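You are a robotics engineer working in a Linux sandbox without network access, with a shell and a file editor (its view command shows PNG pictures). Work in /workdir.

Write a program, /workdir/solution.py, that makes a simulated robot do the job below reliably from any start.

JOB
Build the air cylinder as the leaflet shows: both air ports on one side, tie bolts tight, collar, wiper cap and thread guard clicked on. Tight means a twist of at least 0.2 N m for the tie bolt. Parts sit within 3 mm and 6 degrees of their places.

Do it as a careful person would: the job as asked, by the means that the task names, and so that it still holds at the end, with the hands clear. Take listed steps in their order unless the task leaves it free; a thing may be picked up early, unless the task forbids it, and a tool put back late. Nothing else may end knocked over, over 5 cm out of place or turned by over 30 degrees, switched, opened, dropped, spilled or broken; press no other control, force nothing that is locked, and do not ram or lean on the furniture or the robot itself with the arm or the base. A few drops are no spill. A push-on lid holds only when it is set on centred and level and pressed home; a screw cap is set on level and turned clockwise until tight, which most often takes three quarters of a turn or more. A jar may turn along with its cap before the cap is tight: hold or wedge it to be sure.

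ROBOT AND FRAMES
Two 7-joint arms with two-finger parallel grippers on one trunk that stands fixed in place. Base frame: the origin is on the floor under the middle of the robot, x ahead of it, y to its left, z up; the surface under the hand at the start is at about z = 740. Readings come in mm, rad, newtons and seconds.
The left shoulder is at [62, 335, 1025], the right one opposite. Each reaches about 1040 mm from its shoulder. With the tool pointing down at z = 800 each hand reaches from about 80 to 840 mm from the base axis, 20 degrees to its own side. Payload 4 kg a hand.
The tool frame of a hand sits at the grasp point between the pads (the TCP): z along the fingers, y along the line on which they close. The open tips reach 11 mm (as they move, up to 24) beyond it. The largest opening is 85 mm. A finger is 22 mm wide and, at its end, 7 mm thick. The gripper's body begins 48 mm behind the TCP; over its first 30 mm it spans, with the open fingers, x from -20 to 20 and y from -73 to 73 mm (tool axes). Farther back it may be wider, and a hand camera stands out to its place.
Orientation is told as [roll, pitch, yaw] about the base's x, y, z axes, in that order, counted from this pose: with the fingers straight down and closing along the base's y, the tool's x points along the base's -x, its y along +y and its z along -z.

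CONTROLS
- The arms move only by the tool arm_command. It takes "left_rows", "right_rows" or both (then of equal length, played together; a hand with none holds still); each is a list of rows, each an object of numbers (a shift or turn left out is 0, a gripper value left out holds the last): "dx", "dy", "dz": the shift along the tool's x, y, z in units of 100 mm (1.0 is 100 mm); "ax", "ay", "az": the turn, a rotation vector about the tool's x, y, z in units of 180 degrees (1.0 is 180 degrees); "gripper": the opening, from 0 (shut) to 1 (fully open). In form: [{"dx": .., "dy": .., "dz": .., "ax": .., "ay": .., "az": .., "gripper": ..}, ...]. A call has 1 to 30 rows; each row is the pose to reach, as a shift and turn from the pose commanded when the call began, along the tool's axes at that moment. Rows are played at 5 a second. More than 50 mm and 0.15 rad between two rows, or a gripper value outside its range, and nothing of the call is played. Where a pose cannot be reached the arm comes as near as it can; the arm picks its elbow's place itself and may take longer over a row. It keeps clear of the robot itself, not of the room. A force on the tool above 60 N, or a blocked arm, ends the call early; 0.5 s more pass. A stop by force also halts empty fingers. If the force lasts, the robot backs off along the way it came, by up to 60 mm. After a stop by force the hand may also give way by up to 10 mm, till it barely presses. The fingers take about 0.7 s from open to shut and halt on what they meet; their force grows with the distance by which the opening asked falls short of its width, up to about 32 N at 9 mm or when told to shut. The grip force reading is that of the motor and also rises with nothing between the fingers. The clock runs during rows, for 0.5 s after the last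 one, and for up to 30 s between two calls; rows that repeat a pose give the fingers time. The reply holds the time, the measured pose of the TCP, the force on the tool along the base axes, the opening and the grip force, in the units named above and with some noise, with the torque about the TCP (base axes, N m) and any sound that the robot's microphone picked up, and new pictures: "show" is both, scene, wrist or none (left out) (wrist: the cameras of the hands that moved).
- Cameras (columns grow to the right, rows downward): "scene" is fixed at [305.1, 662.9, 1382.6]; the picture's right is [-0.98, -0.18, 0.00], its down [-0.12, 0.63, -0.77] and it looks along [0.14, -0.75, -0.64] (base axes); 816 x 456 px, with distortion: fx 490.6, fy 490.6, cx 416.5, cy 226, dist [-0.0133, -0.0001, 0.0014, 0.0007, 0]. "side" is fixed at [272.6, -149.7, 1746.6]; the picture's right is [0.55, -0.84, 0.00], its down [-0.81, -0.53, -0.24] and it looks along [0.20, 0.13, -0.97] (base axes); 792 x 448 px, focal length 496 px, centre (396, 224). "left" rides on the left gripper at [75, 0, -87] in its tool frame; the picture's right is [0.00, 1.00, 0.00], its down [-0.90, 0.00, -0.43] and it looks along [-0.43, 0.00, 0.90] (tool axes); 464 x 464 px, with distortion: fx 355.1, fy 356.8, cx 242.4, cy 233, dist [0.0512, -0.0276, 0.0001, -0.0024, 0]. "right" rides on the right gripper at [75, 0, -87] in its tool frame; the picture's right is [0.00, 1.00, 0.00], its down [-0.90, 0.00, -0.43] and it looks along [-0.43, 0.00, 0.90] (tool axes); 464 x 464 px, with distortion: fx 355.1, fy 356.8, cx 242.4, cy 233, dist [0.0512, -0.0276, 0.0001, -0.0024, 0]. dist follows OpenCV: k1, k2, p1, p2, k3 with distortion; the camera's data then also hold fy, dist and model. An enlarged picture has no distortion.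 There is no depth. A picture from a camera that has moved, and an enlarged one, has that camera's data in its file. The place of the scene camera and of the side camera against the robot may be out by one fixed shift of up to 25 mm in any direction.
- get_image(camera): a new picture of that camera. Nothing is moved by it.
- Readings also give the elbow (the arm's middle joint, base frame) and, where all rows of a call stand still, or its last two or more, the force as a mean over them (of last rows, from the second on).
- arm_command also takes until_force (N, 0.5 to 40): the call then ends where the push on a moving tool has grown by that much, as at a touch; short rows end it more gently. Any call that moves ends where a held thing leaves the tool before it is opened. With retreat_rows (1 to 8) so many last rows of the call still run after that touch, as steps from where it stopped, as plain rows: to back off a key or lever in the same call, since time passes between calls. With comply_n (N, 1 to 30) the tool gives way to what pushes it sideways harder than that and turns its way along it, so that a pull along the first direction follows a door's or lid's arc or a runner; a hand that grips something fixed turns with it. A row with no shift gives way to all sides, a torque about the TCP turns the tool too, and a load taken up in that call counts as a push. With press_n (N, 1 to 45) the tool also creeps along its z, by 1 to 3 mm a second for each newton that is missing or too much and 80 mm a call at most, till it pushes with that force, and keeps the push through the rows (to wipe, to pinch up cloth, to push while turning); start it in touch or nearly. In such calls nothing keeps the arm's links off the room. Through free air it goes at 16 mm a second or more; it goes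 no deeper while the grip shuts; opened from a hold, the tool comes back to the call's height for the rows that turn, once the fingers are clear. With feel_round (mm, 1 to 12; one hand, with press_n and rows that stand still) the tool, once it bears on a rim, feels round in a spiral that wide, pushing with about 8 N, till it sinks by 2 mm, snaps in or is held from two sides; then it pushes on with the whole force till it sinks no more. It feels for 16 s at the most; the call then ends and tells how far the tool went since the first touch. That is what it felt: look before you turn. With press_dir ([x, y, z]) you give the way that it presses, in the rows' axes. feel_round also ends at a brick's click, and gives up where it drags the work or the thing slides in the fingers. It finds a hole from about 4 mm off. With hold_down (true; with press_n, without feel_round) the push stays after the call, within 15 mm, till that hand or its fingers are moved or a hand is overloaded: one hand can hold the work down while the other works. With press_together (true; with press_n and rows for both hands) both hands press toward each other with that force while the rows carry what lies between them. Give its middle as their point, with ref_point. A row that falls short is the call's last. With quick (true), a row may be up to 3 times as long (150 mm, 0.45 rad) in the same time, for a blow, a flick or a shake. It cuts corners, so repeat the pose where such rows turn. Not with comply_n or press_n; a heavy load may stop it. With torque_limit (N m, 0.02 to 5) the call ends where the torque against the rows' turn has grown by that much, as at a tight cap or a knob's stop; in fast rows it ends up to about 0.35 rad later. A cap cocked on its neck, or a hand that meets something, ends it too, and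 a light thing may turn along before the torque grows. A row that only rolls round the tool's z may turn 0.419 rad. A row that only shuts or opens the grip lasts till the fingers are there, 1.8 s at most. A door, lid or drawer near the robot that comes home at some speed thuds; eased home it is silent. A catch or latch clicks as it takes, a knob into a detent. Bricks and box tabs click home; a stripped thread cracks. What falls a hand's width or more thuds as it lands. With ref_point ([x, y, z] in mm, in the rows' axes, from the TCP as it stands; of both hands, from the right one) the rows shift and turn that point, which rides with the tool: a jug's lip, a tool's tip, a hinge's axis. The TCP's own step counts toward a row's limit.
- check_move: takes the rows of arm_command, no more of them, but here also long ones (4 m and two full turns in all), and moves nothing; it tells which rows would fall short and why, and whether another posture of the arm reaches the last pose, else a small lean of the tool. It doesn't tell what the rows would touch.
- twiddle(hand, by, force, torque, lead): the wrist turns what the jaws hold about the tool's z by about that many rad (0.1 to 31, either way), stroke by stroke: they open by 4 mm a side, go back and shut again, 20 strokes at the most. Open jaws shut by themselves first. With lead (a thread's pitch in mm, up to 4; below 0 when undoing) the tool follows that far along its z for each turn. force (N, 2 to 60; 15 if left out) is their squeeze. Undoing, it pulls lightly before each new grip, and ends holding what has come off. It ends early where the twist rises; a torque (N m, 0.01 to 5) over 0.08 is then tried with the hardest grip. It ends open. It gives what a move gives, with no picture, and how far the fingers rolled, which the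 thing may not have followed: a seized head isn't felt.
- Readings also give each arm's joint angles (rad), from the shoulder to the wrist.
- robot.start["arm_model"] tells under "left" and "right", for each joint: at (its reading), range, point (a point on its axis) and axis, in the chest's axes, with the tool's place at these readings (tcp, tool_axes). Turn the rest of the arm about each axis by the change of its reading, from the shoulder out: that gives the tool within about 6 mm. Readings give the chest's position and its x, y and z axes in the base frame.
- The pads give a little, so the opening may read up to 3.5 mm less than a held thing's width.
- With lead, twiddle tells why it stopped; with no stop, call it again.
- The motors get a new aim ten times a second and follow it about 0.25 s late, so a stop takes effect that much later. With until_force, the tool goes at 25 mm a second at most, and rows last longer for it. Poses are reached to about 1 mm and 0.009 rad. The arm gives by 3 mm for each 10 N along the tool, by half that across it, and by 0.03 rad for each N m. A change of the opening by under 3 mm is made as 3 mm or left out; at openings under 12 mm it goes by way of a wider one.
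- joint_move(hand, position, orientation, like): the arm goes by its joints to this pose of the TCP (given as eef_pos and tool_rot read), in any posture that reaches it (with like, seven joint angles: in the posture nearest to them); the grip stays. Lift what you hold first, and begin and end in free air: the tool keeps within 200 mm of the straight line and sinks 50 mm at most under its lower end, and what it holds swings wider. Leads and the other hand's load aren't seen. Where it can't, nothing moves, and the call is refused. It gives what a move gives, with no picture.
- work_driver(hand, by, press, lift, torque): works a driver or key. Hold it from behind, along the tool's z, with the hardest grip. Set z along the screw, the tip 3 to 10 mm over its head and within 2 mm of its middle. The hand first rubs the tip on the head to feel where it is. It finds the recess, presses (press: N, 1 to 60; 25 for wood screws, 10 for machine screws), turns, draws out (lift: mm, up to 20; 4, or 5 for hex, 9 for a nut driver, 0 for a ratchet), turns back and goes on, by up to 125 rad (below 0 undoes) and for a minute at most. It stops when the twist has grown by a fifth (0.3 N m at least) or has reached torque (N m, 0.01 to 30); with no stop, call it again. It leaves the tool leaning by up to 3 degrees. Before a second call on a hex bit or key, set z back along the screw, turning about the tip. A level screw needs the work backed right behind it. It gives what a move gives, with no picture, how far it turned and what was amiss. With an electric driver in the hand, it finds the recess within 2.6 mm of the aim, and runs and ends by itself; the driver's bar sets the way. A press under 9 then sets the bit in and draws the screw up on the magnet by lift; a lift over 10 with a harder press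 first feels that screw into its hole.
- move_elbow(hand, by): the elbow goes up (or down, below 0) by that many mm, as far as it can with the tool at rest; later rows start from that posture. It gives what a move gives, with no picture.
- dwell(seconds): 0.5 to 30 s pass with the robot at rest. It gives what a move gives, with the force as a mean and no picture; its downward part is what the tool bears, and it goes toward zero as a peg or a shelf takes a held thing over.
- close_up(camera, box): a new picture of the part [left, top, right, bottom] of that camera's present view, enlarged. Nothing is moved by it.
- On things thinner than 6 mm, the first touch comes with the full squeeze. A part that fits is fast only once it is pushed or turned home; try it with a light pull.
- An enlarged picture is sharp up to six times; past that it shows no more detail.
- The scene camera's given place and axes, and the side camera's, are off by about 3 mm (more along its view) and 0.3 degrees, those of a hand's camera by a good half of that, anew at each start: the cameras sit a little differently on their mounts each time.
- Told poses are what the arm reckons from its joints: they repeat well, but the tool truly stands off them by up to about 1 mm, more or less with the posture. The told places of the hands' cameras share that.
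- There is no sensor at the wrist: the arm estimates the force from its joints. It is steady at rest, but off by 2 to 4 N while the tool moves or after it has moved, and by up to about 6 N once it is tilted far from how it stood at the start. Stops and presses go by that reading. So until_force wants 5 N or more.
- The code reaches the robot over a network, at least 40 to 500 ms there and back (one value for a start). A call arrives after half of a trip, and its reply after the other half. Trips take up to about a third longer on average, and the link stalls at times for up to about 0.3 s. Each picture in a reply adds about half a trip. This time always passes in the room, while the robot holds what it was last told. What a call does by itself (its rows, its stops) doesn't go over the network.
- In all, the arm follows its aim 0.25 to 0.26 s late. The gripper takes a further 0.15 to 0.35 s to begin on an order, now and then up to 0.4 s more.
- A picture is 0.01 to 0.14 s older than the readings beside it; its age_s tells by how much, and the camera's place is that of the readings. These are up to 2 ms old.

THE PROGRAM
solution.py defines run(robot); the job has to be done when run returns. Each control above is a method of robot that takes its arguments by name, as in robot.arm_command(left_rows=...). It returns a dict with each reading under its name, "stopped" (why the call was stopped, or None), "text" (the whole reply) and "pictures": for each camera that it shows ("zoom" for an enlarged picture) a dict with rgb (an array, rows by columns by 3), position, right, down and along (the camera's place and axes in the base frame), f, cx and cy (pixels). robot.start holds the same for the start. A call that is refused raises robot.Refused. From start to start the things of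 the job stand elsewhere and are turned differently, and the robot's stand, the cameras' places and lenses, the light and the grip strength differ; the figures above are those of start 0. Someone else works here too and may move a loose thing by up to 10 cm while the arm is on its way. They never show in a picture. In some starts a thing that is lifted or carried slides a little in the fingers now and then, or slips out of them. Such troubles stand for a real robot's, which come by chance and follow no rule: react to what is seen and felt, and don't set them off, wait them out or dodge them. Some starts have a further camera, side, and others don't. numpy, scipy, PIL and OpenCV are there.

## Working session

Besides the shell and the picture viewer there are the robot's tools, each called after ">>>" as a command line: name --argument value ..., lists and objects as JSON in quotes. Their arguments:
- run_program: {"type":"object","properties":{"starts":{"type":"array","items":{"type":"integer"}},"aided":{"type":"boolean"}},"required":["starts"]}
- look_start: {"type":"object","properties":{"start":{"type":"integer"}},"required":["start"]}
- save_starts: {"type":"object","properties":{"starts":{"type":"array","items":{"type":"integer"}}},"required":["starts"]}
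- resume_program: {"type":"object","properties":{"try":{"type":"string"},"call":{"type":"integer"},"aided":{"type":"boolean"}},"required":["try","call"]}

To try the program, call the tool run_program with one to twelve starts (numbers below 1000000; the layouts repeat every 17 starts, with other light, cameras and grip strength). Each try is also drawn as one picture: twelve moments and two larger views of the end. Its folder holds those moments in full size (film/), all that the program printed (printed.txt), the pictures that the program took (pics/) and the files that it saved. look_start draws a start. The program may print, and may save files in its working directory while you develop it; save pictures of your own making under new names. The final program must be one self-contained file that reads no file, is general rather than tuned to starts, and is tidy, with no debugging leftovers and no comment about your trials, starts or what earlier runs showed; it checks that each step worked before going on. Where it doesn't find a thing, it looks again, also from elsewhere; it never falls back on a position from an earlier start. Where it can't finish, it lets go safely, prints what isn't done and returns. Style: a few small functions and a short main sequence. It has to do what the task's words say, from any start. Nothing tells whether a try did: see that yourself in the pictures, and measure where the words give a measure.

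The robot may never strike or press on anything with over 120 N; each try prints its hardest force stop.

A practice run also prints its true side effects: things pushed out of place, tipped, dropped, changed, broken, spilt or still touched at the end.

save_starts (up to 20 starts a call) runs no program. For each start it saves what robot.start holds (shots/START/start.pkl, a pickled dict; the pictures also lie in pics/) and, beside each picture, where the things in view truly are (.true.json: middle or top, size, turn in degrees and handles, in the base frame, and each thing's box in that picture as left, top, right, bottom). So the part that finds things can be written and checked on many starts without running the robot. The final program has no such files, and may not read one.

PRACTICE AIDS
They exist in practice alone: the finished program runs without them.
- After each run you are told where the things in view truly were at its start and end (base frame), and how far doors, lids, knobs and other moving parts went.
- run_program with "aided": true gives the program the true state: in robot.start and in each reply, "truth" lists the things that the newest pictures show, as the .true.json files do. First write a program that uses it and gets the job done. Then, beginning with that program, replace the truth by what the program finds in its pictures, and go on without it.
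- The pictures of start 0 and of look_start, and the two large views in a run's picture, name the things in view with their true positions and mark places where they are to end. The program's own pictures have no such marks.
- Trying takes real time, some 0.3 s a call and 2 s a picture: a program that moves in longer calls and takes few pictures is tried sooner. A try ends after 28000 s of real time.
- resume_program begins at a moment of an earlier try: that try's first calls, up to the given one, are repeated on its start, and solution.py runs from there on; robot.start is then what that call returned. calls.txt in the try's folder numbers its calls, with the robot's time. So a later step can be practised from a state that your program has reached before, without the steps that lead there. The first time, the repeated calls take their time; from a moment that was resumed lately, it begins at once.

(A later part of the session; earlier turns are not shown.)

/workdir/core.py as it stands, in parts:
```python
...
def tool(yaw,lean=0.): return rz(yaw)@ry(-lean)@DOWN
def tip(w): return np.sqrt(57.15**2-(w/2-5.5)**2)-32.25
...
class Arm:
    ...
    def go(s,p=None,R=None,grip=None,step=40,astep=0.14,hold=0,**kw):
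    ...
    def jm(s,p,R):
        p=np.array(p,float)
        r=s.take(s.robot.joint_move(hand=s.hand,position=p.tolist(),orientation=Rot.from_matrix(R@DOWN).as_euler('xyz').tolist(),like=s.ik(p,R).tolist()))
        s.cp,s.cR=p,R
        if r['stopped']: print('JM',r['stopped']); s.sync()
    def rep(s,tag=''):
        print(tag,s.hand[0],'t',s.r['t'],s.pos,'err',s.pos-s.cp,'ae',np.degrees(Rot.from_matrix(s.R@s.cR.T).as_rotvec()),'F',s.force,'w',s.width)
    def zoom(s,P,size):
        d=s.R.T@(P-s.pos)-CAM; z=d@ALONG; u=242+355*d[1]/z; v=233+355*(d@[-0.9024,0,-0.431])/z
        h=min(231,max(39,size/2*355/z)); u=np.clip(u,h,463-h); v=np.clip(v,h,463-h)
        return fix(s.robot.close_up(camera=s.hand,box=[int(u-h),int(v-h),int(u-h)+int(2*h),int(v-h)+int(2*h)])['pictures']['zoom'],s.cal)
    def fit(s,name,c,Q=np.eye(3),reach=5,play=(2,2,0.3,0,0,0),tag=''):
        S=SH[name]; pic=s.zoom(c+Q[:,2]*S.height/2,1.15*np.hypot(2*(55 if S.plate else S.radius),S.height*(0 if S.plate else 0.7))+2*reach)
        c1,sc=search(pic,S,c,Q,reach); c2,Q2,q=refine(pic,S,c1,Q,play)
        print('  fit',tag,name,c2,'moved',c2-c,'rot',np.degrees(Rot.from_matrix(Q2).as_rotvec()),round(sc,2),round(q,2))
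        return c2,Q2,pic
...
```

View /workdir/m1.png

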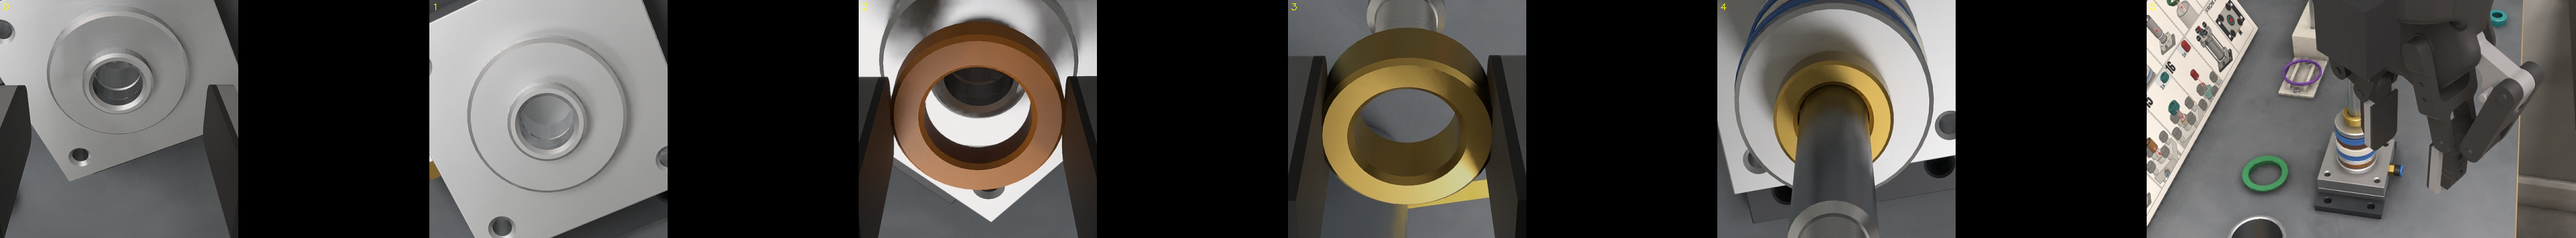

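```bash
cd /workdir && ls && cat core.py
```

```text
ba.py
ba2.py
calL0.npy
core.py
exp1.py
exp2.py
exp_common.py
fitlib.py
m1.png
m2.png
meas.py
mont.py
pics
runs
shots
solution.py
start0
vt.py
xlib.py
import cv2
import numpy as np
from scipy.optimize import least_squares
from scipy.spatial.transform import Rotation as Rot
np.set_printoptions(precision=2,suppress=True,linewidth=200)
UP=np.array([0,0,1.]); DOWN=np.diag([-1.,1,-1]); TABLE=740.
CAM=np.array([75.,0,-87]); ALONG=np.array([-0.431,0,0.9024])
def rz(a): return Rot.from_euler('z',a).as_matrix()
def ry(a): return Rot.from_euler('y',a).as_matrix()
def tool(yaw,lean=0.): return rz(yaw)@ry(-lean)@DOWN
def tip(w): return np.sqrt(57.15**2-(w/2-5.5)**2)-32.25
def wrap(a): return (a+np.pi)%(2*np.pi)-np.pi
def project(pic,P):
    d=np.atleast_2d(P)-pic['position']
    x=d@pic['right']/(d@pic['along']); y=d@pic['down']/(d@pic['along'])
    k=pic.get('dist')
    if k is not None:
        r2=x*x+y*y; s=1+k[0]*r2+k[1]*r2*r2
        x,y=x*s+2*k[2]*x*y+k[3]*(r2+2*x*x), y*s+k[2]*(r2+2*y*y)+2*k[3]*x*y
    return np.stack([pic['f']*x+pic['cx'],pic.get('fy',pic['f'])*y+pic['cy']],-1)
def ring(od,bore,h,co=1.0,ci=1.1):
    a,b=bore/2,od/2
    return [(a+ci,0),(b-co,0),(b,co),(b,h-co),(b-co,h),(a+ci,h),(a,h-ci),(a,ci)]
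class Shape:
    def __init__(s,profile,plate=None,hole=30.5,cs=4.7,half=40.):
        s.profile=np.array(profile,float); s.plate=plate; s.hole=hole; s.cs=cs; s.half=half
        s.radius,s.height=s.profile.max(0)
        s.solid=np.zeros((int(s.height*10)+3,int(s.radius*10)+3),np.uint8)
        cv2.fillPoly(s.solid,[np.round(s.profile*10).astype(np.int32)],1); s.solid=cv2.erode(s.solid,np.ones((3,3)))
    def edges(s,eye):
        P,T=[],[]
        def circle(x,y,r,z):
            a=np.linspace(0,2*np.pi,int(16+2.5*r),endpoint=False)
            P.append(np.c_[x+r*np.cos(a),y+r*np.sin(a),z+0*a]); T.append(np.c_[-np.sin(a),np.cos(a),0*a])
        def line(a,b):
            a,b=np.array(a),np.array(b); n=np.linalg.norm(b-a); k=np.linspace(0,1,int(n/2)+3)[1:-1,None]
            P.append(a+k*(b-a)); T.append(0*k+(b-a)/n)
        az,far=np.arctan2(eye[1],eye[0]),np.hypot(*eye[:2])
        for (r,z),(r2,z2) in zip(s.profile,np.roll(s.profile,-1,0)):
            if r>0 and (s.plate is None or z>s.plate): circle(0,0,r,z)
            if r==r2 and z2>z+2 and far>r>0:
                for a in az+np.arccos(r/far)*np.array([-1,1]): line((r*np.cos(a),r*np.sin(a),z),(r*np.cos(a),r*np.sin(a),z2))
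        if s.plate is not None:
            C=np.array([(1,1),(-1,1),(-1,-1),(1,-1)])
            for c,d in zip(C,np.roll(C,1,0)):
                line((*s.half*c,s.plate),(*s.half*d,s.plate)); circle(*s.hole*c,s.cs,s.plate); circle(*s.hole*c,s.cs-1.5,s.plate-1.5)
        P,T=np.vstack(P),np.vstack(T)
        v=eye-P; v/=np.linalg.norm(v,axis=1,keepdims=True)
        X=P[:,None]+v[:,None]*np.geomspace(0.4,max(s.height,2*s.radius),50)[:,None]
        i=np.round(X[...,2]*10).astype(int); j=np.round(np.hypot(X[...,0],X[...,1])*10).astype(int)
        ok=(i>=0)&(i<s.solid.shape[0])&(j<s.solid.shape[1])
        hid=(s.solid[i*ok,j*ok]*ok).any(1)
        return P[~hid],T[~hid]
def outline(pic,shape,c,Q):
    P,T=shape.edges(Q.T@(pic['position']-c)); P=c+P@Q.T
    uv=project(pic,P); t=project(pic,P+0.1*T@Q.T)-uv; t/=np.linalg.norm(t,axis=1,keepdims=True)+1e-9
    h,w=pic['rgb'].shape[:2]; ok=(uv>2).all(1)&(uv<[w-3,h-3]).all(1)
    return P[ok],uv[ok],np.c_[-t[:,1],t[:,0]][ok]
def strength(pic,uv,n,d):
    if 'soft' not in pic: pic['soft']=cv2.GaussianBlur(pic['rgb'].astype(np.float32),(0,0),0.8)
    X=(uv[:,None]+n[:,None]*d[:,None]).astype(np.float32)
    I=cv2.remap(pic['soft'],X[...,0],X[...,1],cv2.INTER_LINEAR,borderMode=cv2.BORDER_REPLICATE)
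    return np.linalg.norm(np.gradient(I,d,axis=1),axis=2)
def pull(pic,uv,n,sig):
    d=np.arange(-np.ceil(3*sig)-1,np.ceil(3*sig)+1.1,0.5); g=strength(pic,uv,n,d)
    g=g*g/(g+6)
    w=g*np.exp(-0.5*(d/sig)**2); m=w.sum(1)+1e-6; off=(w*d).sum(1)/m
    k=m/np.exp(-0.5*(d/sig)**2).sum()
    return off,k/(k+2)
def slide(pic,P,uv,n,ways):
    return np.stack([((project(pic,P+0.1*w)-uv)*n).sum(1)*10 for w in ways],1)
def search(pic,shape,c,Q,reach,ways=np.eye(3)[:2]):
    P,uv,n=outline(pic,shape,c,Q)
    if len(P)<20: return c,0.
    scale=pic['f']/((c-pic['position'])@pic['along'])
    step=max(0.3,0.7/scale); a=np.arange(-reach,reach+step,step)
    key=('coarse',round(step*scale,1))
    if key not in pic:
        I=cv2.GaussianBlur(pic['rgb'].astype(np.float32),(0,0),max(0.7,0.8*step*scale))
        gx,gy=cv2.Sobel(I,-1,1,0),cv2.Sobel(I,-1,0,1)
        E=np.stack([np.linalg.norm(gx*np.cos(t)+gy*np.sin(t),axis=2) for t in np.arange(12)*np.pi/12])
        E=E/(E.max(0)+20); pic[key]=np.pad(E**2-(E**2).mean(0),((0,0),(1,1),(1,1)))
    E=pic[key]; k=np.round(np.arctan2(n[:,1],n[:,0])*12/np.pi).astype(int)%12
    G=np.stack(np.meshgrid(a,a),-1).reshape(-1,2)
    J=np.stack([project(pic,P+w)-uv for w in ways],0)
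    X=np.rint(uv+1+np.tensordot(G,J,1)).astype(int)
    s=E[k,X[...,1].clip(0,E.shape[1]-1),X[...,0].clip(0,E.shape[2]-1)].mean(1)
    return c+G[s.argmax()]@ways,float(s.max())
def refine(pic,shape,c,Q,play,sigs=(2.,1.5,1.5,1.,1.,1.,1.,1.)):
    x=np.zeros(6); play=np.array(play,float)+1e-6
    scale=pic['f']/((c-pic['position'])@pic['along'])
    P0,uv,n=outline(pic,shape,c,Q); P0=P0-c
    if len(P0)<20: return c,Q,0.
    for sig in sigs:
        P=c+x[:3]+Rot.from_rotvec(x[3:]).apply(P0); uv=project(pic,P)
        off,w=pull(pic,uv,n,sig)
        J=slide(pic,P,uv,n,[*np.eye(3),*(np.cross(e,P-c-x[:3])/30 for e in np.eye(3))]); J[:,3:]*=30
        W=w/4
        x+=1.5*np.linalg.solve((J.T*W)@J+np.diag(play**-2),(J.T*W)@off-x/play**2/1.5)
    return c+x[:3],Rot.from_rotvec(x[3:]).as_matrix()@Q,float((w*(abs(off)<0.35)).mean())
SH=dict(
 base=Shape([(0,34),(24.6,34),(24.6,38.8),(23.4,40),(12,40),(12,44),(11,45),(9.7,45),(8.5,43.8),(8.5,21),(0,21)],plate=34-1e-6,hole=30,cs=4.7,half=39.75),
 head=Shape([(17,28),(17,37.5),(16.5,38),(12.8,38),(11.8,37),(11.8,28)],plate=28-1e-6,hole=30,cs=4.7,half=39.75),
 purple=Shape(ring(57,50,4,0.9,1.1)), bumper=Shape(ring(40,25,8,1,1)), white=Shape(ring(48.8,25,10,0.9,1)), magnet=Shape(ring(47,25,8,1,1)),
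 blue=Shape([(13.5,0),(24,0),(24.4,0.8),(23,4.5),(24.4,8.2),(24,9),(16.8,7),(15,9),(13.5,9),(12.5,8),(12.5,1)]),
 disc=Shape(ring(48.3,16.8,8,1.1,1)), collar=Shape(ring(28,16.7,12,0.8,1)), barrel=Shape(ring(57,50,96,0.2,1.4)),
 green=Shape([(20.5,0),(23,0),(24.5,1.5),(24.5,6),(28.5,6),(28.5,8.5),(28,9),(21.5,9),(20.5,8)]),
 bush=Shape(ring(23,16.8,26,0.5,0.5)), cap=Shape(ring(33,16.6,14,1.5,0.3)), guard=Shape([(0,0),(9.5,0),(9.5,16.5),(8,18),(0,18)]),
 rod=Shape([(0,0),(7,0),(8,1),(8,24),(24,24),(24,28.5),(23.5,29),(12,29),(12,64),(10.5,65.5),(8,65.5),(8,159.5),(5.8,161),(5.8,175),(4.8,176),(0,176)]),
 bolt=Shape([(0,0),(2,0),(3,1),(3,135),(7,135),(7,147),(12.3,147),(12.3,159.5),(11,161),(0,161)]))
def fix(p,e):
    A=np.array([p['right'],p['down'],p['along']]).T
    B=A@Rot.from_rotvec(e[3:6]/100).as_matrix()
    return {**p,'position':p['position']+A@e[:3],'right':B[:,0],'down':B[:,1],'along':B[:,2]}
class Arm:
    def __init__(s,robot,hand):
        s.robot,s.hand=robot,hand; s.side=1 if hand=='left' else -1
        s.S=np.array([60,330.*s.side,1025]); s.sign=np.array([-s.side,1,s.side,1,s.side,1,s.side]); s.cal=np.zeros(6)
        s.take(robot.start); s.sync(); s.off=Rot.from_euler('ZYZ',(s.q*s.sign)[:3]).inv()
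        a=s.q*s.sign; s.off=(rz(a[0])@ry(a[1])@rz(a[2])@ry(a[3])@rz(a[4])@ry(a[5])@rz(a[6])).T@s.R
    def take(s,r):
        s.r=r; h=s.hand
        s.pos=np.array(r[h+'_eef_pos']); s.R=Rot.from_euler('xyz',r[h+'_tool_rot']).as_matrix()@DOWN; s.force=np.array(r[h+'_force']); s.width=r[h+'_width']; s.q=np.array(r[h+'_joint angles']); s.elbow=np.array(r[h+'_elbow'])
        return r
    def sync(s): s.cp,s.cR=s.pos.copy(),s.R.copy()
    def ik(s,p,R):
        d=p-309.5*R[:,2]-s.S; D=np.linalg.norm(d); c=(D*D-420.8**2-314.3**2)/(2*420.8*314.3)
        q4=np.arccos(np.clip(c,-1,1)); q1=np.arctan2(d[1],d[0]); q2=np.arctan2(np.hypot(*d[:2]),d[2])-np.arctan2(314.3*np.sin(q4),420.8+314.3*np.cos(q4))
        w=Rot.from_matrix((rz(q1)@ry(q2+q4)).T@R@s.off.T).as_euler('ZYZ')
        return np.array([q1,q2,0,q4,*w])*s.sign
    def ok(s,p,R):
        q=s.ik(p,R); return 0.3<q[3]<2.4 and abs(q[4])<2.8 and 0.25<q[5]<1.95 and abs(q[6])<2.85
    def row(s,p,R,grip=None):
        d=s.cR.T@(np.array(p)-s.cp)/100; a=Rot.from_matrix(s.cR.T@R).as_rotvec()/np.pi
        row=dict(zip(('dx','dy','dz','ax','ay','az'),map(float,[*d,*a])))
        if grip is not None: row['gripper']=float(np.clip(grip/85,0,1))
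        return row
    def go(s,p=None,R=None,grip=None,step=40,astep=0.14,hold=0,**kw):
        p=s.cp if p is None else np.array(p,float); R=s.cR if R is None else R
        p0,Ra=s.cp.copy(),s.cR.copy(); w=Rot.from_matrix(R@Ra.T).as_rotvec()
        n=max(1,int(np.ceil(max(np.linalg.norm(p-p0)/step,np.linalg.norm(w)/astep))))
        P=[(p0+(p-p0)*k/n,Rot.from_rotvec(w*k/n).as_matrix()@Ra) for k in range(1,n+1)]; P+=[P[-1]]*hold
        for i in range(0,len(P),30):
            C=P[i:i+30]
            r=s.take(s.robot.arm_command(**{s.hand+'_rows':[s.row(a,b,grip) for a,b in C]},**kw))
            s.cp,s.cR=C[-1]
            for l in r['text'].split('\n'):
                if not l.startswith(('left_','right_','t:','chest','left joints','right joints','stops so')): print('   >',l[:230])
            if r['stopped'] or 'press_n' in kw or 'comply_n' in kw: s.sync(); break
        return r
    def jm(s,p,R):
        p=np.array(p,float)
        r=s.take(s.robot.joint_move(hand=s.hand,position=p.tolist(),orientation=Rot.from_matrix(R@DOWN).as_euler('xyz').tolist(),like=s.ik(p,R).tolist()))
        s.cp,s.cR=p,R
        if r['stopped']: print('JM',r['stopped']); s.sync()
    def rep(s,tag=''):
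        print(tag,s.hand[0],'t',s.r['t'],s.pos,'err',s.pos-s.cp,'ae',np.degrees(Rot.from_matrix(s.R@s.cR.T).as_rotvec()),'F',s.force,'w',s.width)
    def zoom(s,P,size):
        d=s.R.T@(P-s.pos)-CAM; z=d@ALONG; u=242+355*d[1]/z; v=233+355*(d@[-0.9024,0,-0.431])/z
        h=min(231,max(39,size/2*355/z)); u=np.clip(u,h,463-h); v=np.clip(v,h,463-h)
        return fix(s.robot.close_up(camera=s.hand,box=[int(u-h),int(v-h),int(u-h)+int(2*h),int(v-h)+int(2*h)])['pictures']['zoom'],s.cal)
    def fit(s,name,c,Q=np.eye(3),reach=5,play=(2,2,0.3,0,0,0),tag=''):
        S=SH[name]; pic=s.zoom(c+Q[:,2]*S.height/2,1.15*np.hypot(2*(55 if S.plate else S.radius),S.height*(0 if S.plate else 0.7))+2*reach)
        c1,sc=search(pic,S,c,Q,reach); c2,Q2,q=refine(pic,S,c1,Q,play)
        print('  fit',tag,name,c2,'moved',c2-c,'rot',np.degrees(Rot.from_matrix(Q2).as_rotvec()),round(sc,2),round(q,2))
        return c2,Q2,pic
def calibrate(A,name,c,Q,yaws):
    obs=[]
    for yaw,D in yaws:
        R=tool(yaw); p=c+[0,0,34]-R@(CAM+D*ALONG); A.jm(p,R); A.go(hold=1); A.rep('cal'); print(A.q,A.ik(p,R))
        c2,Q2,pic=A.fit(name,c,Q,7,(2,2,2,0.003,0.003,0.05)); obs.append((pic,c2+34*Q2[:,2]))
    def res(x):
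        out=[]
        for p,X in obs:
            q=fix(p,x[:6]); M=np.array([p['right'],p['down'],p['along']]); B=np.array([q['right'],q['down'],q['along']])
            out.append(q['position']+B.T@M@(X-p['position'])-x[6:9])
        return np.array(out)
    f=least_squares(lambda x:np.r_[res(x).ravel()/0.2,x[:3]/1.5,x[3:6]/0.25,(x[8]-774)/0.5],[0,0,0,0,0,0,*obs[0][1]])
    print('CAL',f.x,res(f.x).std()); A.cal=f.x[:6]; return f.x[6:9]-[0,0,34],Q2
```

```bash
cd /workdir && cat exp_common.py exp2.py && cat mont.py vt.py && ls runs
```

```text
def pick(A,name,c,yaw,lean=0,gz=None,w0=None,squeeze=0,hover=930):
    S=SH[name]; c=np.array(c,float); w=2*S.radius if w0 is None else w0; R=tool(yaw,lean)
    gz=1.0 if gz is None else gz   # height of the lowest finger corner above the foot
    def tcp(c): return c+[0,0,gz]-R@[11 if lean else 0,0,tip(w-1)]
    p=tcp(c); A.jm([*p[:2],max(hover,p[2]+60)],R); A.go(p+[0,0,max(50,S.height-gz+25)],grip=min(85,w+16),hold=2)
    c,_,_=A.fit(name,c,reach=8,tag='pick'); p=tcp(c)
    A.go(p+[0,0,15],step=15); A.go(p,step=5,until_force=6); A.rep('at')
    A.go(grip=squeeze,hold=1); A.rep('gripped'); print('  gf',A.r[A.hand+'_grip_force'])
    h=A.R.T@(c-A.pos); hQ=A.R.T
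    A.go(p+[0,0,20],step=8); A.go([*p[:2],hover],hold=2); A.rep('lifted')
    return h,hQ
def inhand(A,name,h,hQ):
    c,Q,_=A.fit(name,A.pos+A.R@h,A.R@hQ,3,(1.5,1.5,1.5,0.05,0.05,0),tag='hand'); return A.R.T@(c-A.pos),A.R.T@Q
def place(A,name,h,hQ,goal,top,yaw,lean=0,w=None,hover=930,force=6,stop=0):
    R=tool(yaw,lean); goal=np.array(goal,float)
    p=goal-R@h; up=top-goal[2]
    A.jm([*p[:2],max(hover,p[2]+up+20)],R); A.go(p+[0,0,up+12],hold=1)
    h,hQ=inhand(A,name,h,hQ); p=goal-R@h
    A.go(p+[0,0,up+4],hold=1); A.rep('over')
    A.go(p+[0,0,stop-1.5],step=4,until_force=force); A.rep('down'); print('  foot',A.pos+A.R@h,'goal',goal)
    return h
def let_go(A,w,hover):
    A.go(grip=w,hold=2); A.rep('open'); A.go([*A.cp[:2],hover],hold=1)
def scene(robot): robot.close_up(camera='scene',box=[335,170,475,345])
def run(robot):
    L,Rr=Arm(robot,'left'),Arm(robot,'right')
    L.cal=np.array([0.902,1.327,1.745,-0.116,0.094,0]); Rr.cal=np.array([0.582,1.003,-4.846,-0.092,0.06,0]); B=np.array([447.65,128.95,740.])
    PARK={L:([350,400,1100],tool(1.0)),Rr:([300,-300,1100],tool(1.5))}
    h,hQ=pick(L,'purple',[565,-40,753],4.71-0.35,gz=-2,squeeze=53); h=place(L,'purple',h,hQ,B+[0,0,34],790,4.3); let_go(L,70,930); L.fit('purple',B+[0,0,34],play=(2,2,2,.03,.03,0))
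    h,hQ=pick(L,'bumper',[342,76,740],2.3,squeeze=37); h=place(L,'bumper',h,hQ,B+[0,0,40],785,2.3); let_go(L,52,930); L.fit('bumper',B+[0,0,40],play=(2,2,2,.03,.03,0))
    L.jm(*PARK[L])
    h,hQ=pick(Rr,'rod',[309,-172,740],1.2,gz=176-45,w0=16,hover=1010); h=place(Rr,'rod',h,hQ,B+[0,0,24],788,1.4,hover=1010); let_go(Rr,40,1010)
    z=53
    for A,name,xy,yaw in ((Rr,'blue',(372,-254),1.2),(Rr,'white',(477,-140),1.9),(L,'magnet',(317,264),1.4),(Rr,'blue',(393,-172),1.2),(Rr,'disc',(365,-69),1.6),(L,'collar',(491,0),0.9)):
        O=L if A is Rr else Rr
        if np.linalg.norm(O.pos-PARK[O][0])>5: O.jm(*PARK[O])
        h,hQ=pick(A,name,[*xy,740],yaw,hover=1010); h=place(A,name,h,hQ,B+[0,0,z],940,1.4,hover=1010,stop=885-740-z); let_go(A,2*SH[name].radius+14,1010)
        A.fit(name,B+[0,0,z],play=(2,2,2,.03,.03,0)); z+=SH[name].height
    L.jm(*PARK[L]); scene(robot)
import sys, cv2, numpy as np
def montage(files, out, cols=3, scale=1.0, labels=None):
    ims=[cv2.imread(f) if isinstance(f,str) else f for f in files]
    ims=[cv2.resize(i,None,fx=scale,fy=scale,interpolation=cv2.INTER_AREA if scale<1 else cv2.INTER_CUBIC) for i in ims]
    h=max(i.shape[0] for i in ims); w=max(i.shape[1] for i in ims)
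    rows=(len(ims)+cols-1)//cols
    M=np.zeros((rows*h,cols*w,3),np.uint8)
    for k,i in enumerate(ims):
        r,c=divmod(k,cols); M[r*h:r*h+i.shape[0],c*w:c*w+i.shape[1]]=i
        lab=labels[k] if labels else (files[k].split('/')[-1][:-4] if isinstance(files[k],str) else str(k))
        cv2.putText(M,lab,(c*w+4,r*h+14),0,0.45,(0,255,255),1)
    cv2.imwrite(out,M)
if __name__=='__main__':
    montage(sys.argv[4:],sys.argv[1],int(sys.argv[2]),float(sys.argv[3]))
import numpy as np, cv2, json, glob
from xlib import project, rot
from mont import montage
def load(f):
    f=f.replace('.png','').replace('.json','')
    p={k:(np.array(v) if isinstance(v,list) else v) for k,v in json.load(open(f+'.json')).items()}
    p['rgb']=cv2.imread(f+'.png')[:,:,::-1].copy(); return p
def ray(p,uv):
    uv=np.atleast_2d(uv).astype(float)
    K=np.array([[p['f'],0,p['cx']],[0,p.get('fy',p['f']),p['cy']],[0,0,1]])
    xy=cv2.undistortPoints(uv[:,None],K,np.array(p.get('dist',np.zeros(5)),float))[:,0]
    return xy[:,:1]*p['right']+xy[:,1:]*p['down']+p['along']
def onz(p,uv,z):
    d=ray(p,uv); return p['position']+d*((z-p['position'][2])/d[:,2:])
def warp(p,O,ex,ey,a,b,s):
    A,B=np.meshgrid(np.arange(a[0],a[1],1/s),np.arange(b[1],b[0],-1/s))
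    P=np.array(O)+A[...,None]*np.array(ex)+B[...,None]*np.array(ey)
    uv=project(p,P.reshape(-1,3)).reshape(*A.shape,2).astype(np.float32)
    return cv2.remap(p['rgb'][:,:,::-1],uv[...,0],uv[...,1],cv2.INTER_CUBIC)
def grid(im,a,b,s,step,col=(0,255,255),alpha=0.25):
    o=im.copy()
    for x in np.arange(np.ceil(a[0]/step)*step,a[1],step):
        u=int(round((x-a[0])*s)); cv2.line(o,(u,0),(u,im.shape[0]),col,1)
    for y in np.arange(np.ceil(b[0]/step)*step,b[1],step):
        v=int(round((b[1]-y)*s)); cv2.line(o,(0,v),(im.shape[1],v),col,1)
    im=cv2.addWeighted(o,alpha,im,1-alpha,0)
    for x in np.arange(np.ceil(a[0]/step)*step,a[1],step): cv2.putText(im,f'{x:.0f}',(int((x-a[0])*s)+1,im.shape[0]-4),0,0.35,col,1)
    for y in np.arange(np.ceil(b[0]/step)*step,b[1],step): cv2.putText(im,f'{y:.0f}',(1,int((b[1]-y)*s)-2),0,0.35,col,1)
    return im
def sideview(p,xy,a,b,s,step=10):
    d=np.array([*xy,0.])-p['position']; d[2]=0; d/=np.linalg.norm(d); ex=np.cross(d,[0,0,1.])
    return grid(warp(p,[*xy,0],ex,[0,0,1],a,b,s),a,b,s,step)
002_start0
003_start0
004_start0
005_start0
006_start0
007_start0
008_start0
009_start0
```

View /workdir/start0/pics/000_scene.png

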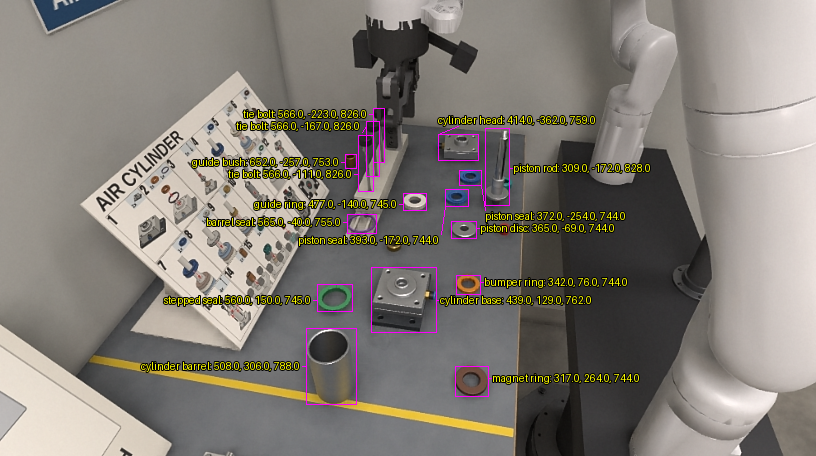

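```bash
cd /workdir && cat runs/009_start0/calls.txt | tail -30; cat runs/009_start0/printed.txt | head -60; ls runs/009_start0 runs/009_start0/pics | head -80
```

```text
120 207.2 s arm_command
121 208.3 s arm_command
122 210.5 s arm_command
123 213.4 s joint_move
124 214.3 s arm_command
125 214.4 s close_up
126 215.7 s arm_command
127 219.5 s arm_command
128 221.1 s arm_command
129 222.4 s arm_command
130 222.5 s close_up
131 225.9 s joint_move
132 229.1 s joint_move
133 231.1 s arm_command
134 231.2 s close_up
135 232.6 s arm_command
136 233.8 s arm_command
137 235.2 s arm_command
138 236.3 s arm_command
139 238.5 s arm_command
140 240.3 s joint_move
141 241.3 s arm_command
142 241.4 s close_up
143 242.6 s arm_command
144 246.4 s arm_command
145 248.0 s arm_command
146 249.4 s arm_command
147 249.4 s close_up
148 253.7 s joint_move
149 253.8 s close_up
  fit pick purple [565.11 -39.98 753.59] moved [0.11 0.02 0.59] rot [-0.  0. -0.] 0.32 0.57
at l t 17.4 [565.1 -39.7 771.7] err [-0.01  0.28 -0.18] ae [-0.11  0.04  0.18] F [ 0.2 -0.3  0. ] w 73.2
gripped l t 18.8 [565.  -39.7 771.7] err [-0.11  0.28 -0.18] ae [-0.11  0.04  0.18] F [ 0.1 -0.1  0.1] w 53.6
  gf 0.7
lifted l t 21.8 [565.2 -40.4 930.2] err [ 0.09 -0.42  0.2 ] ae [-0.15 -0.07  0.18] F [-1.  -0.8 -1.6] w 53.2
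  fit hand purple [450.16 131.66 801.69] moved [ 2.51  2.83 -0.4 ] rot [-0.46  1.87 -3.61] 0.04 0.06
over l t 27.2 [444.9 126.7 812.5] err [-0.13  0.33 -0.01] ae [-0.05 -0.11  0.13] F [ 0.1  0.4 -0.1] w 53.2
   > stopped in row 6 (left hand): the force on the tool changed by as much as was asked; the commanded pose now lies on the row's line, as far along as the tool got
down l t 29.2 [444.7 126.6 794.8] err [0. 0. 0.] ae [0. 0. 0.] F [ 1.6 -0.2  0.6] w 53.2
  foot [447.36 129.16 776.29] goal [447.65 128.95 774.  ]
open l t 30.8 [444.7 126.6 794.8] err [0. 0. 0.] ae [0. 0. 0.] F [ 1.3 -0.2 -0.1] w 70.5
  fit  purple [447.26 127.92 772.46] moved [-0.39 -1.03 -1.54] rot [0.97 0.39 0.  ] 0.12 0.25
  fit pick bumper [342.23  75.74 739.93] moved [ 0.23 -0.26 -0.07] rot [-0. -0.  0.] 0.36 0.87
at l t 42.7 [342.2  75.5 764.4] err [-0.03 -0.24  0.31] ae [ 0.2  -0.05  0.11] F [ 1.1 -0.4 -0.1] w 56.4
gripped l t 44.4 [342.1  75.5 764.5] err [-0.13 -0.24  0.41] ae [ 0.2  -0.05  0.11] F [ 1.1 -0.5 -0.3] w 38.0
  gf 1.8
lifted l t 47.4 [341.9  75.8 930.1] err [-0.33  0.06  0.1 ] ae [ 0.11 -0.13  0.23] F [ 0.1 -0.5 -0.6] w 37.6
  fit hand bumper [449.15 128.54 795.57] moved [ 1.91 -1.   -1.16] rot [-1.92  0.6  -0.  ] 0.18 0.17
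over l t 51.5 [445.7 130.  815.1] err [0.07 0.19 0.37] ae [ 0.2  -0.05  0.11] F [ 1.  -0.2  0.8] w 37.6
down l t 52.7 [446.  129.9 805.2] err [0.37 0.09 0.97] ae [ 0.28 -0.14  0.23] F [1.2 2.9 2.6] w 38.0
  foot [448.09 129.17 779.47] goal [447.65 128.95 780.  ]
open l t 54.5 [446.  130.3 803.8] err [ 0.37  0.49 -0.43] ae [0.14 0.28 0.23] F [ 0.1  2.6 -0.2] w 52.1
  fit  bumper [447.82 128.9  780.46] moved [ 0.17 -0.05  0.46] rot [-0.33 -0.59 -0.  ] 0.34 0.82
  fit pick rod [ 309.61 -171.57  740.03] moved [0.61 0.43 0.03] rot [-0. -0. -0.] 0.36 0.6
at r t 71.6 [ 309.5 -171.7  895.6] err [-0.11 -0.13 -0.3 ] ae [-0.26 -0.02 -0.06] F [-0.5 -0.2  1.3] w 32.5
gripped r t 73.2 [ 309.4 -171.8  895.7] err [-0.21 -0.23 -0.2 ] ae [-0.26 -0.02  0.06] F [-0.5 -0.2  1.5] w 15.6
  gf 31.8
lifted r t 76.0 [ 309.4 -172.  1009.8] err [-0.21 -0.43 -0.2 ] ae [-0.21  0.08  0.06] F [-0.2  0.3 -5.8] w 15.6
  fit hand rod [448.41 128.49 801.09] moved [ 0.4  -0.08  1.26] rot [ 0.6  -0.28 11.46] 0.31 0.63
over r t 82.0 [446.9 128.1 946.7] err [-0.39 -0.    0.29] ae [-0.13 -0.09  0.17] F [-0.7  0.  -2.4] w 15.6
   > stopped in row 8 (right hand): the force on the tool changed by as much as was asked; the commanded pose now lies on the row's line, as far along as the tool got
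down r t 84.6 [447.6 128.6 919.5] err [0. 0. 0.] ae [0. 0. 0.] F [-1.7 -0.4 -0.6] w 15.6
  foot [448.21 129.09 765.09] goal [447.65 128.95 764.  ]
open r t 86.2 [447.6 128.6 919.6] err [0.  0.  0.1] ae [0. 0. 0.] F [-1.7 -0.4  1.3] w 40.1
  fit pick blue [ 371.85 -253.44  739.9 ] moved [-0.15  0.56 -0.1 ] rot [-0. -0. -0.] 0.33 0.64
at r t 95.6 [ 371.9 -253.6  762.9] err [ 0.05 -0.16  0.15] ae [ 0.04  0.11 -0.06] F [0.  0.5 0.9] w 65.2
gripped r t 97.7 [ 371.8 -253.6  763. ] err [-0.05 -0.16  0.25] ae [ 0.04  0.11 -0.06] F [0.  0.6 0.9] w 48.8
  gf 31.9
lifted r t 101.1 [ 371.6 -253.3 1010.1] err [-0.25  0.14  0.1 ] ae [ 0.04  0.11 -0.06] F [-0.2  0.9 -0.1] w 48.8
  fit hand blue [447.63 129.1  951.79] moved [ 0.08 -0.08 -0.11] rot [-0.07  0.11 11.69] 0.24 0.57
over r t 106.8 [447.8 128.9 967.8] err [0.29 0.03 0.59] ae [0.15 0.21 0.17] F [0.8 1.2 1.3] w 48.8
down r t 110.6 [447.8 128.9 906. ] err [ 0.29  0.03 -0.71] ae [0.05 0.28 0.17] F [-0.5  0.3  1.3] w 48.8
  foot [447.83 129.   882.79] goal [447.65 128.95 793.  ]
open r t 112.2 [447.9 128.8 906.6] err [ 0.39 -0.07 -0.11] ae [0.05 0.28 0.17] F [-0.5  0.5  0.7] w 62.9
  fit  blue [447.62 127.76 795.08] moved [-0.03 -1.19  2.08] rot [-0.73 -0.21  0.  ] 0.19 0.35
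  fit pick white [ 477.35 -140.4   740.05] moved [ 0.35 -0.4   0.05] rot [-0. -0.  0.] 0.38 0.54
at r t 122.1 [ 477.4 -140.5  762.5] err [ 0.05 -0.1  -0.4 ] ae [-0.07 -0.15  0.06] F [0.5 1.1 1.6] w 65.9
gripped r t 124.0 [ 477.4 -140.5  762.8] err [ 0.05 -0.1  -0.1 ] ae [-0.07 -0.15  0.06] F [0.5 1.1 1.6] w 48.1
  gf 32.0
lifted r t 127.4 [ 477.2 -140.9 1010. ] err [-0.15 -0.5   0.  ] ae [-0.07 -0.15  0.06] F [-0.3  0.3 -0.2] w 48.1
  fit hand white [447.93 128.64 951.62] moved [ 0.17  0.42 -0.43] rot [  0.03  -0.07 -28.53] 0.26 0.55
over r t 133.2 [447.9 128.5 967.4] err [0.39 0.14 0.22] ae [0.   0.   0.17] F [-0.5 -0.2 -0.4] w 48.1
down r t 136.9 [447.8 128.5 906.1] err [ 0.29  0.14 -0.58] ae [-0.11  0.02  0.17] F [ 0.7  1.3 -0.4] w 48.1
  foot [447.93 129.04 882.92] goal [447.65 128.95 802.  ]
open r t 138.5 [447.8 128.2 907.1] err [ 0.29 -0.16  0.42] ae [-0.11  0.02  0.17] F [ 0.6  1.3 -0.6] w 63.3
  fit  white [447.64 128.64 803.54] moved [-0.01 -0.31  1.54] rot [-0.38 -0.14 -0.  ] 0.2 0.48
  fit pick magnet [317.63 263.85 740.19] moved [ 0.63 -0.15  0.19] rot [ 0. -0. -0.] 0.29 0.68
at l t 151.7 [317.3 263.8 763.3] err [-0.33 -0.05 -0.05] ae [ 0.06 -0.01 -0.17] F [ 0.9 -0.3  1. ] w 62.9
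gripped l t 153.8 [317.3 263.8 763.3] err [-0.33 -0.05 -0.05] ae [ 0.06 -0.01 -0.17] F [ 0.8 -0.6  0.2] w 46.0
  gf 31.2
runs/009_start0:
calls.txt
film
film.png
pics
printed.txt
solution.py

runs/009_start0/pics:
000_left.json
000_left.png
000_right.json
000_right.png
000_scene.json
000_scene.png
000_side.json
000_side.png
004_zoom.json
004_zoom.png
014_zoom.json
014_zoom.png
020_zoom.json
020_zoom.png
024_zoom.json
024_zoom.png
034_zoom.json
034_zoom.png
040_zoom.json
040_zoom.png
046_zoom.json
046_zoom.png
056_zoom.json
056_zoom.png
065_zoom.json
065_zoom.png
075_zoom.json
075_zoom.png
081_zoom.json
081_zoom.png
085_zoom.json
085_zoom.png
095_zoom.json
095_zoom.png
101_zoom.json
101_zoom.png
106_zoom.json
106_zoom.png
115_zoom.json
115_zoom.png
121_zoom.json
121_zoom.png
126_zoom.json
126_zoom.png
135_zoom.json
135_zoom.png
141_zoom.json
141_zoom.png
144_zoom.json
144_zoom.png
153_zoom.json
153_zoom.png
159_zoom.json
159_zoom.png
164_zoom.json
164_zoom.png
172_zoom.json
172_zoom.png
178_zoom.json
178_zoom.png
180_zoom.json
180_zoom.png
```

```bash
cd /workdir && cat > exp3.py <<'E'
def run(robot):
    L,Rr=Arm(robot,'left'),Arm(robot,'right')
    L.cal=np.array([0.902,1.327,1.745,-0.116,0.094,0]); Rr.cal=np.array([0.582,1.003,-4.846,-0.092,0.06,0]); B=np.array([447.65,128.95,740.])
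    A=L; c=np.array([565.1,-40,753]); R=tool(4.36)
    for w in (53,50,46):
        p=c+[0,0,-2]-R@[0,0,tip(55)]
        if w==53: A.jm([*p[:2],930],R)
        A.go(p+[0,0,50],grip=73,hold=2)
        c,_,_=A.fit('purple',c,reach=8,tag='pick'); p=c+[0,0,-2]-R@[0,0,tip(55)]
        A.go(p+[0,0,15],step=15); A.go(p,step=5,until_force=6); A.rep('at')
        A.go(grip=w,hold=4); A.rep('gripped'); print('  gf',A.r['left_grip_force']); A.zoom(c,110)
        A.go(p+[0,0,20],step=4,hold=2); A.rep('lifted');  print('  gf',A.r['left_grip_force']); A.zoom(c+[0,0,10],110)
        A.go(p+[0,0,0.5],step=4,until_force=6); A.go(grip=73,hold=3)
E
cat core.py exp_common.py exp3.py > solution.py
```

```text
(no output)
```

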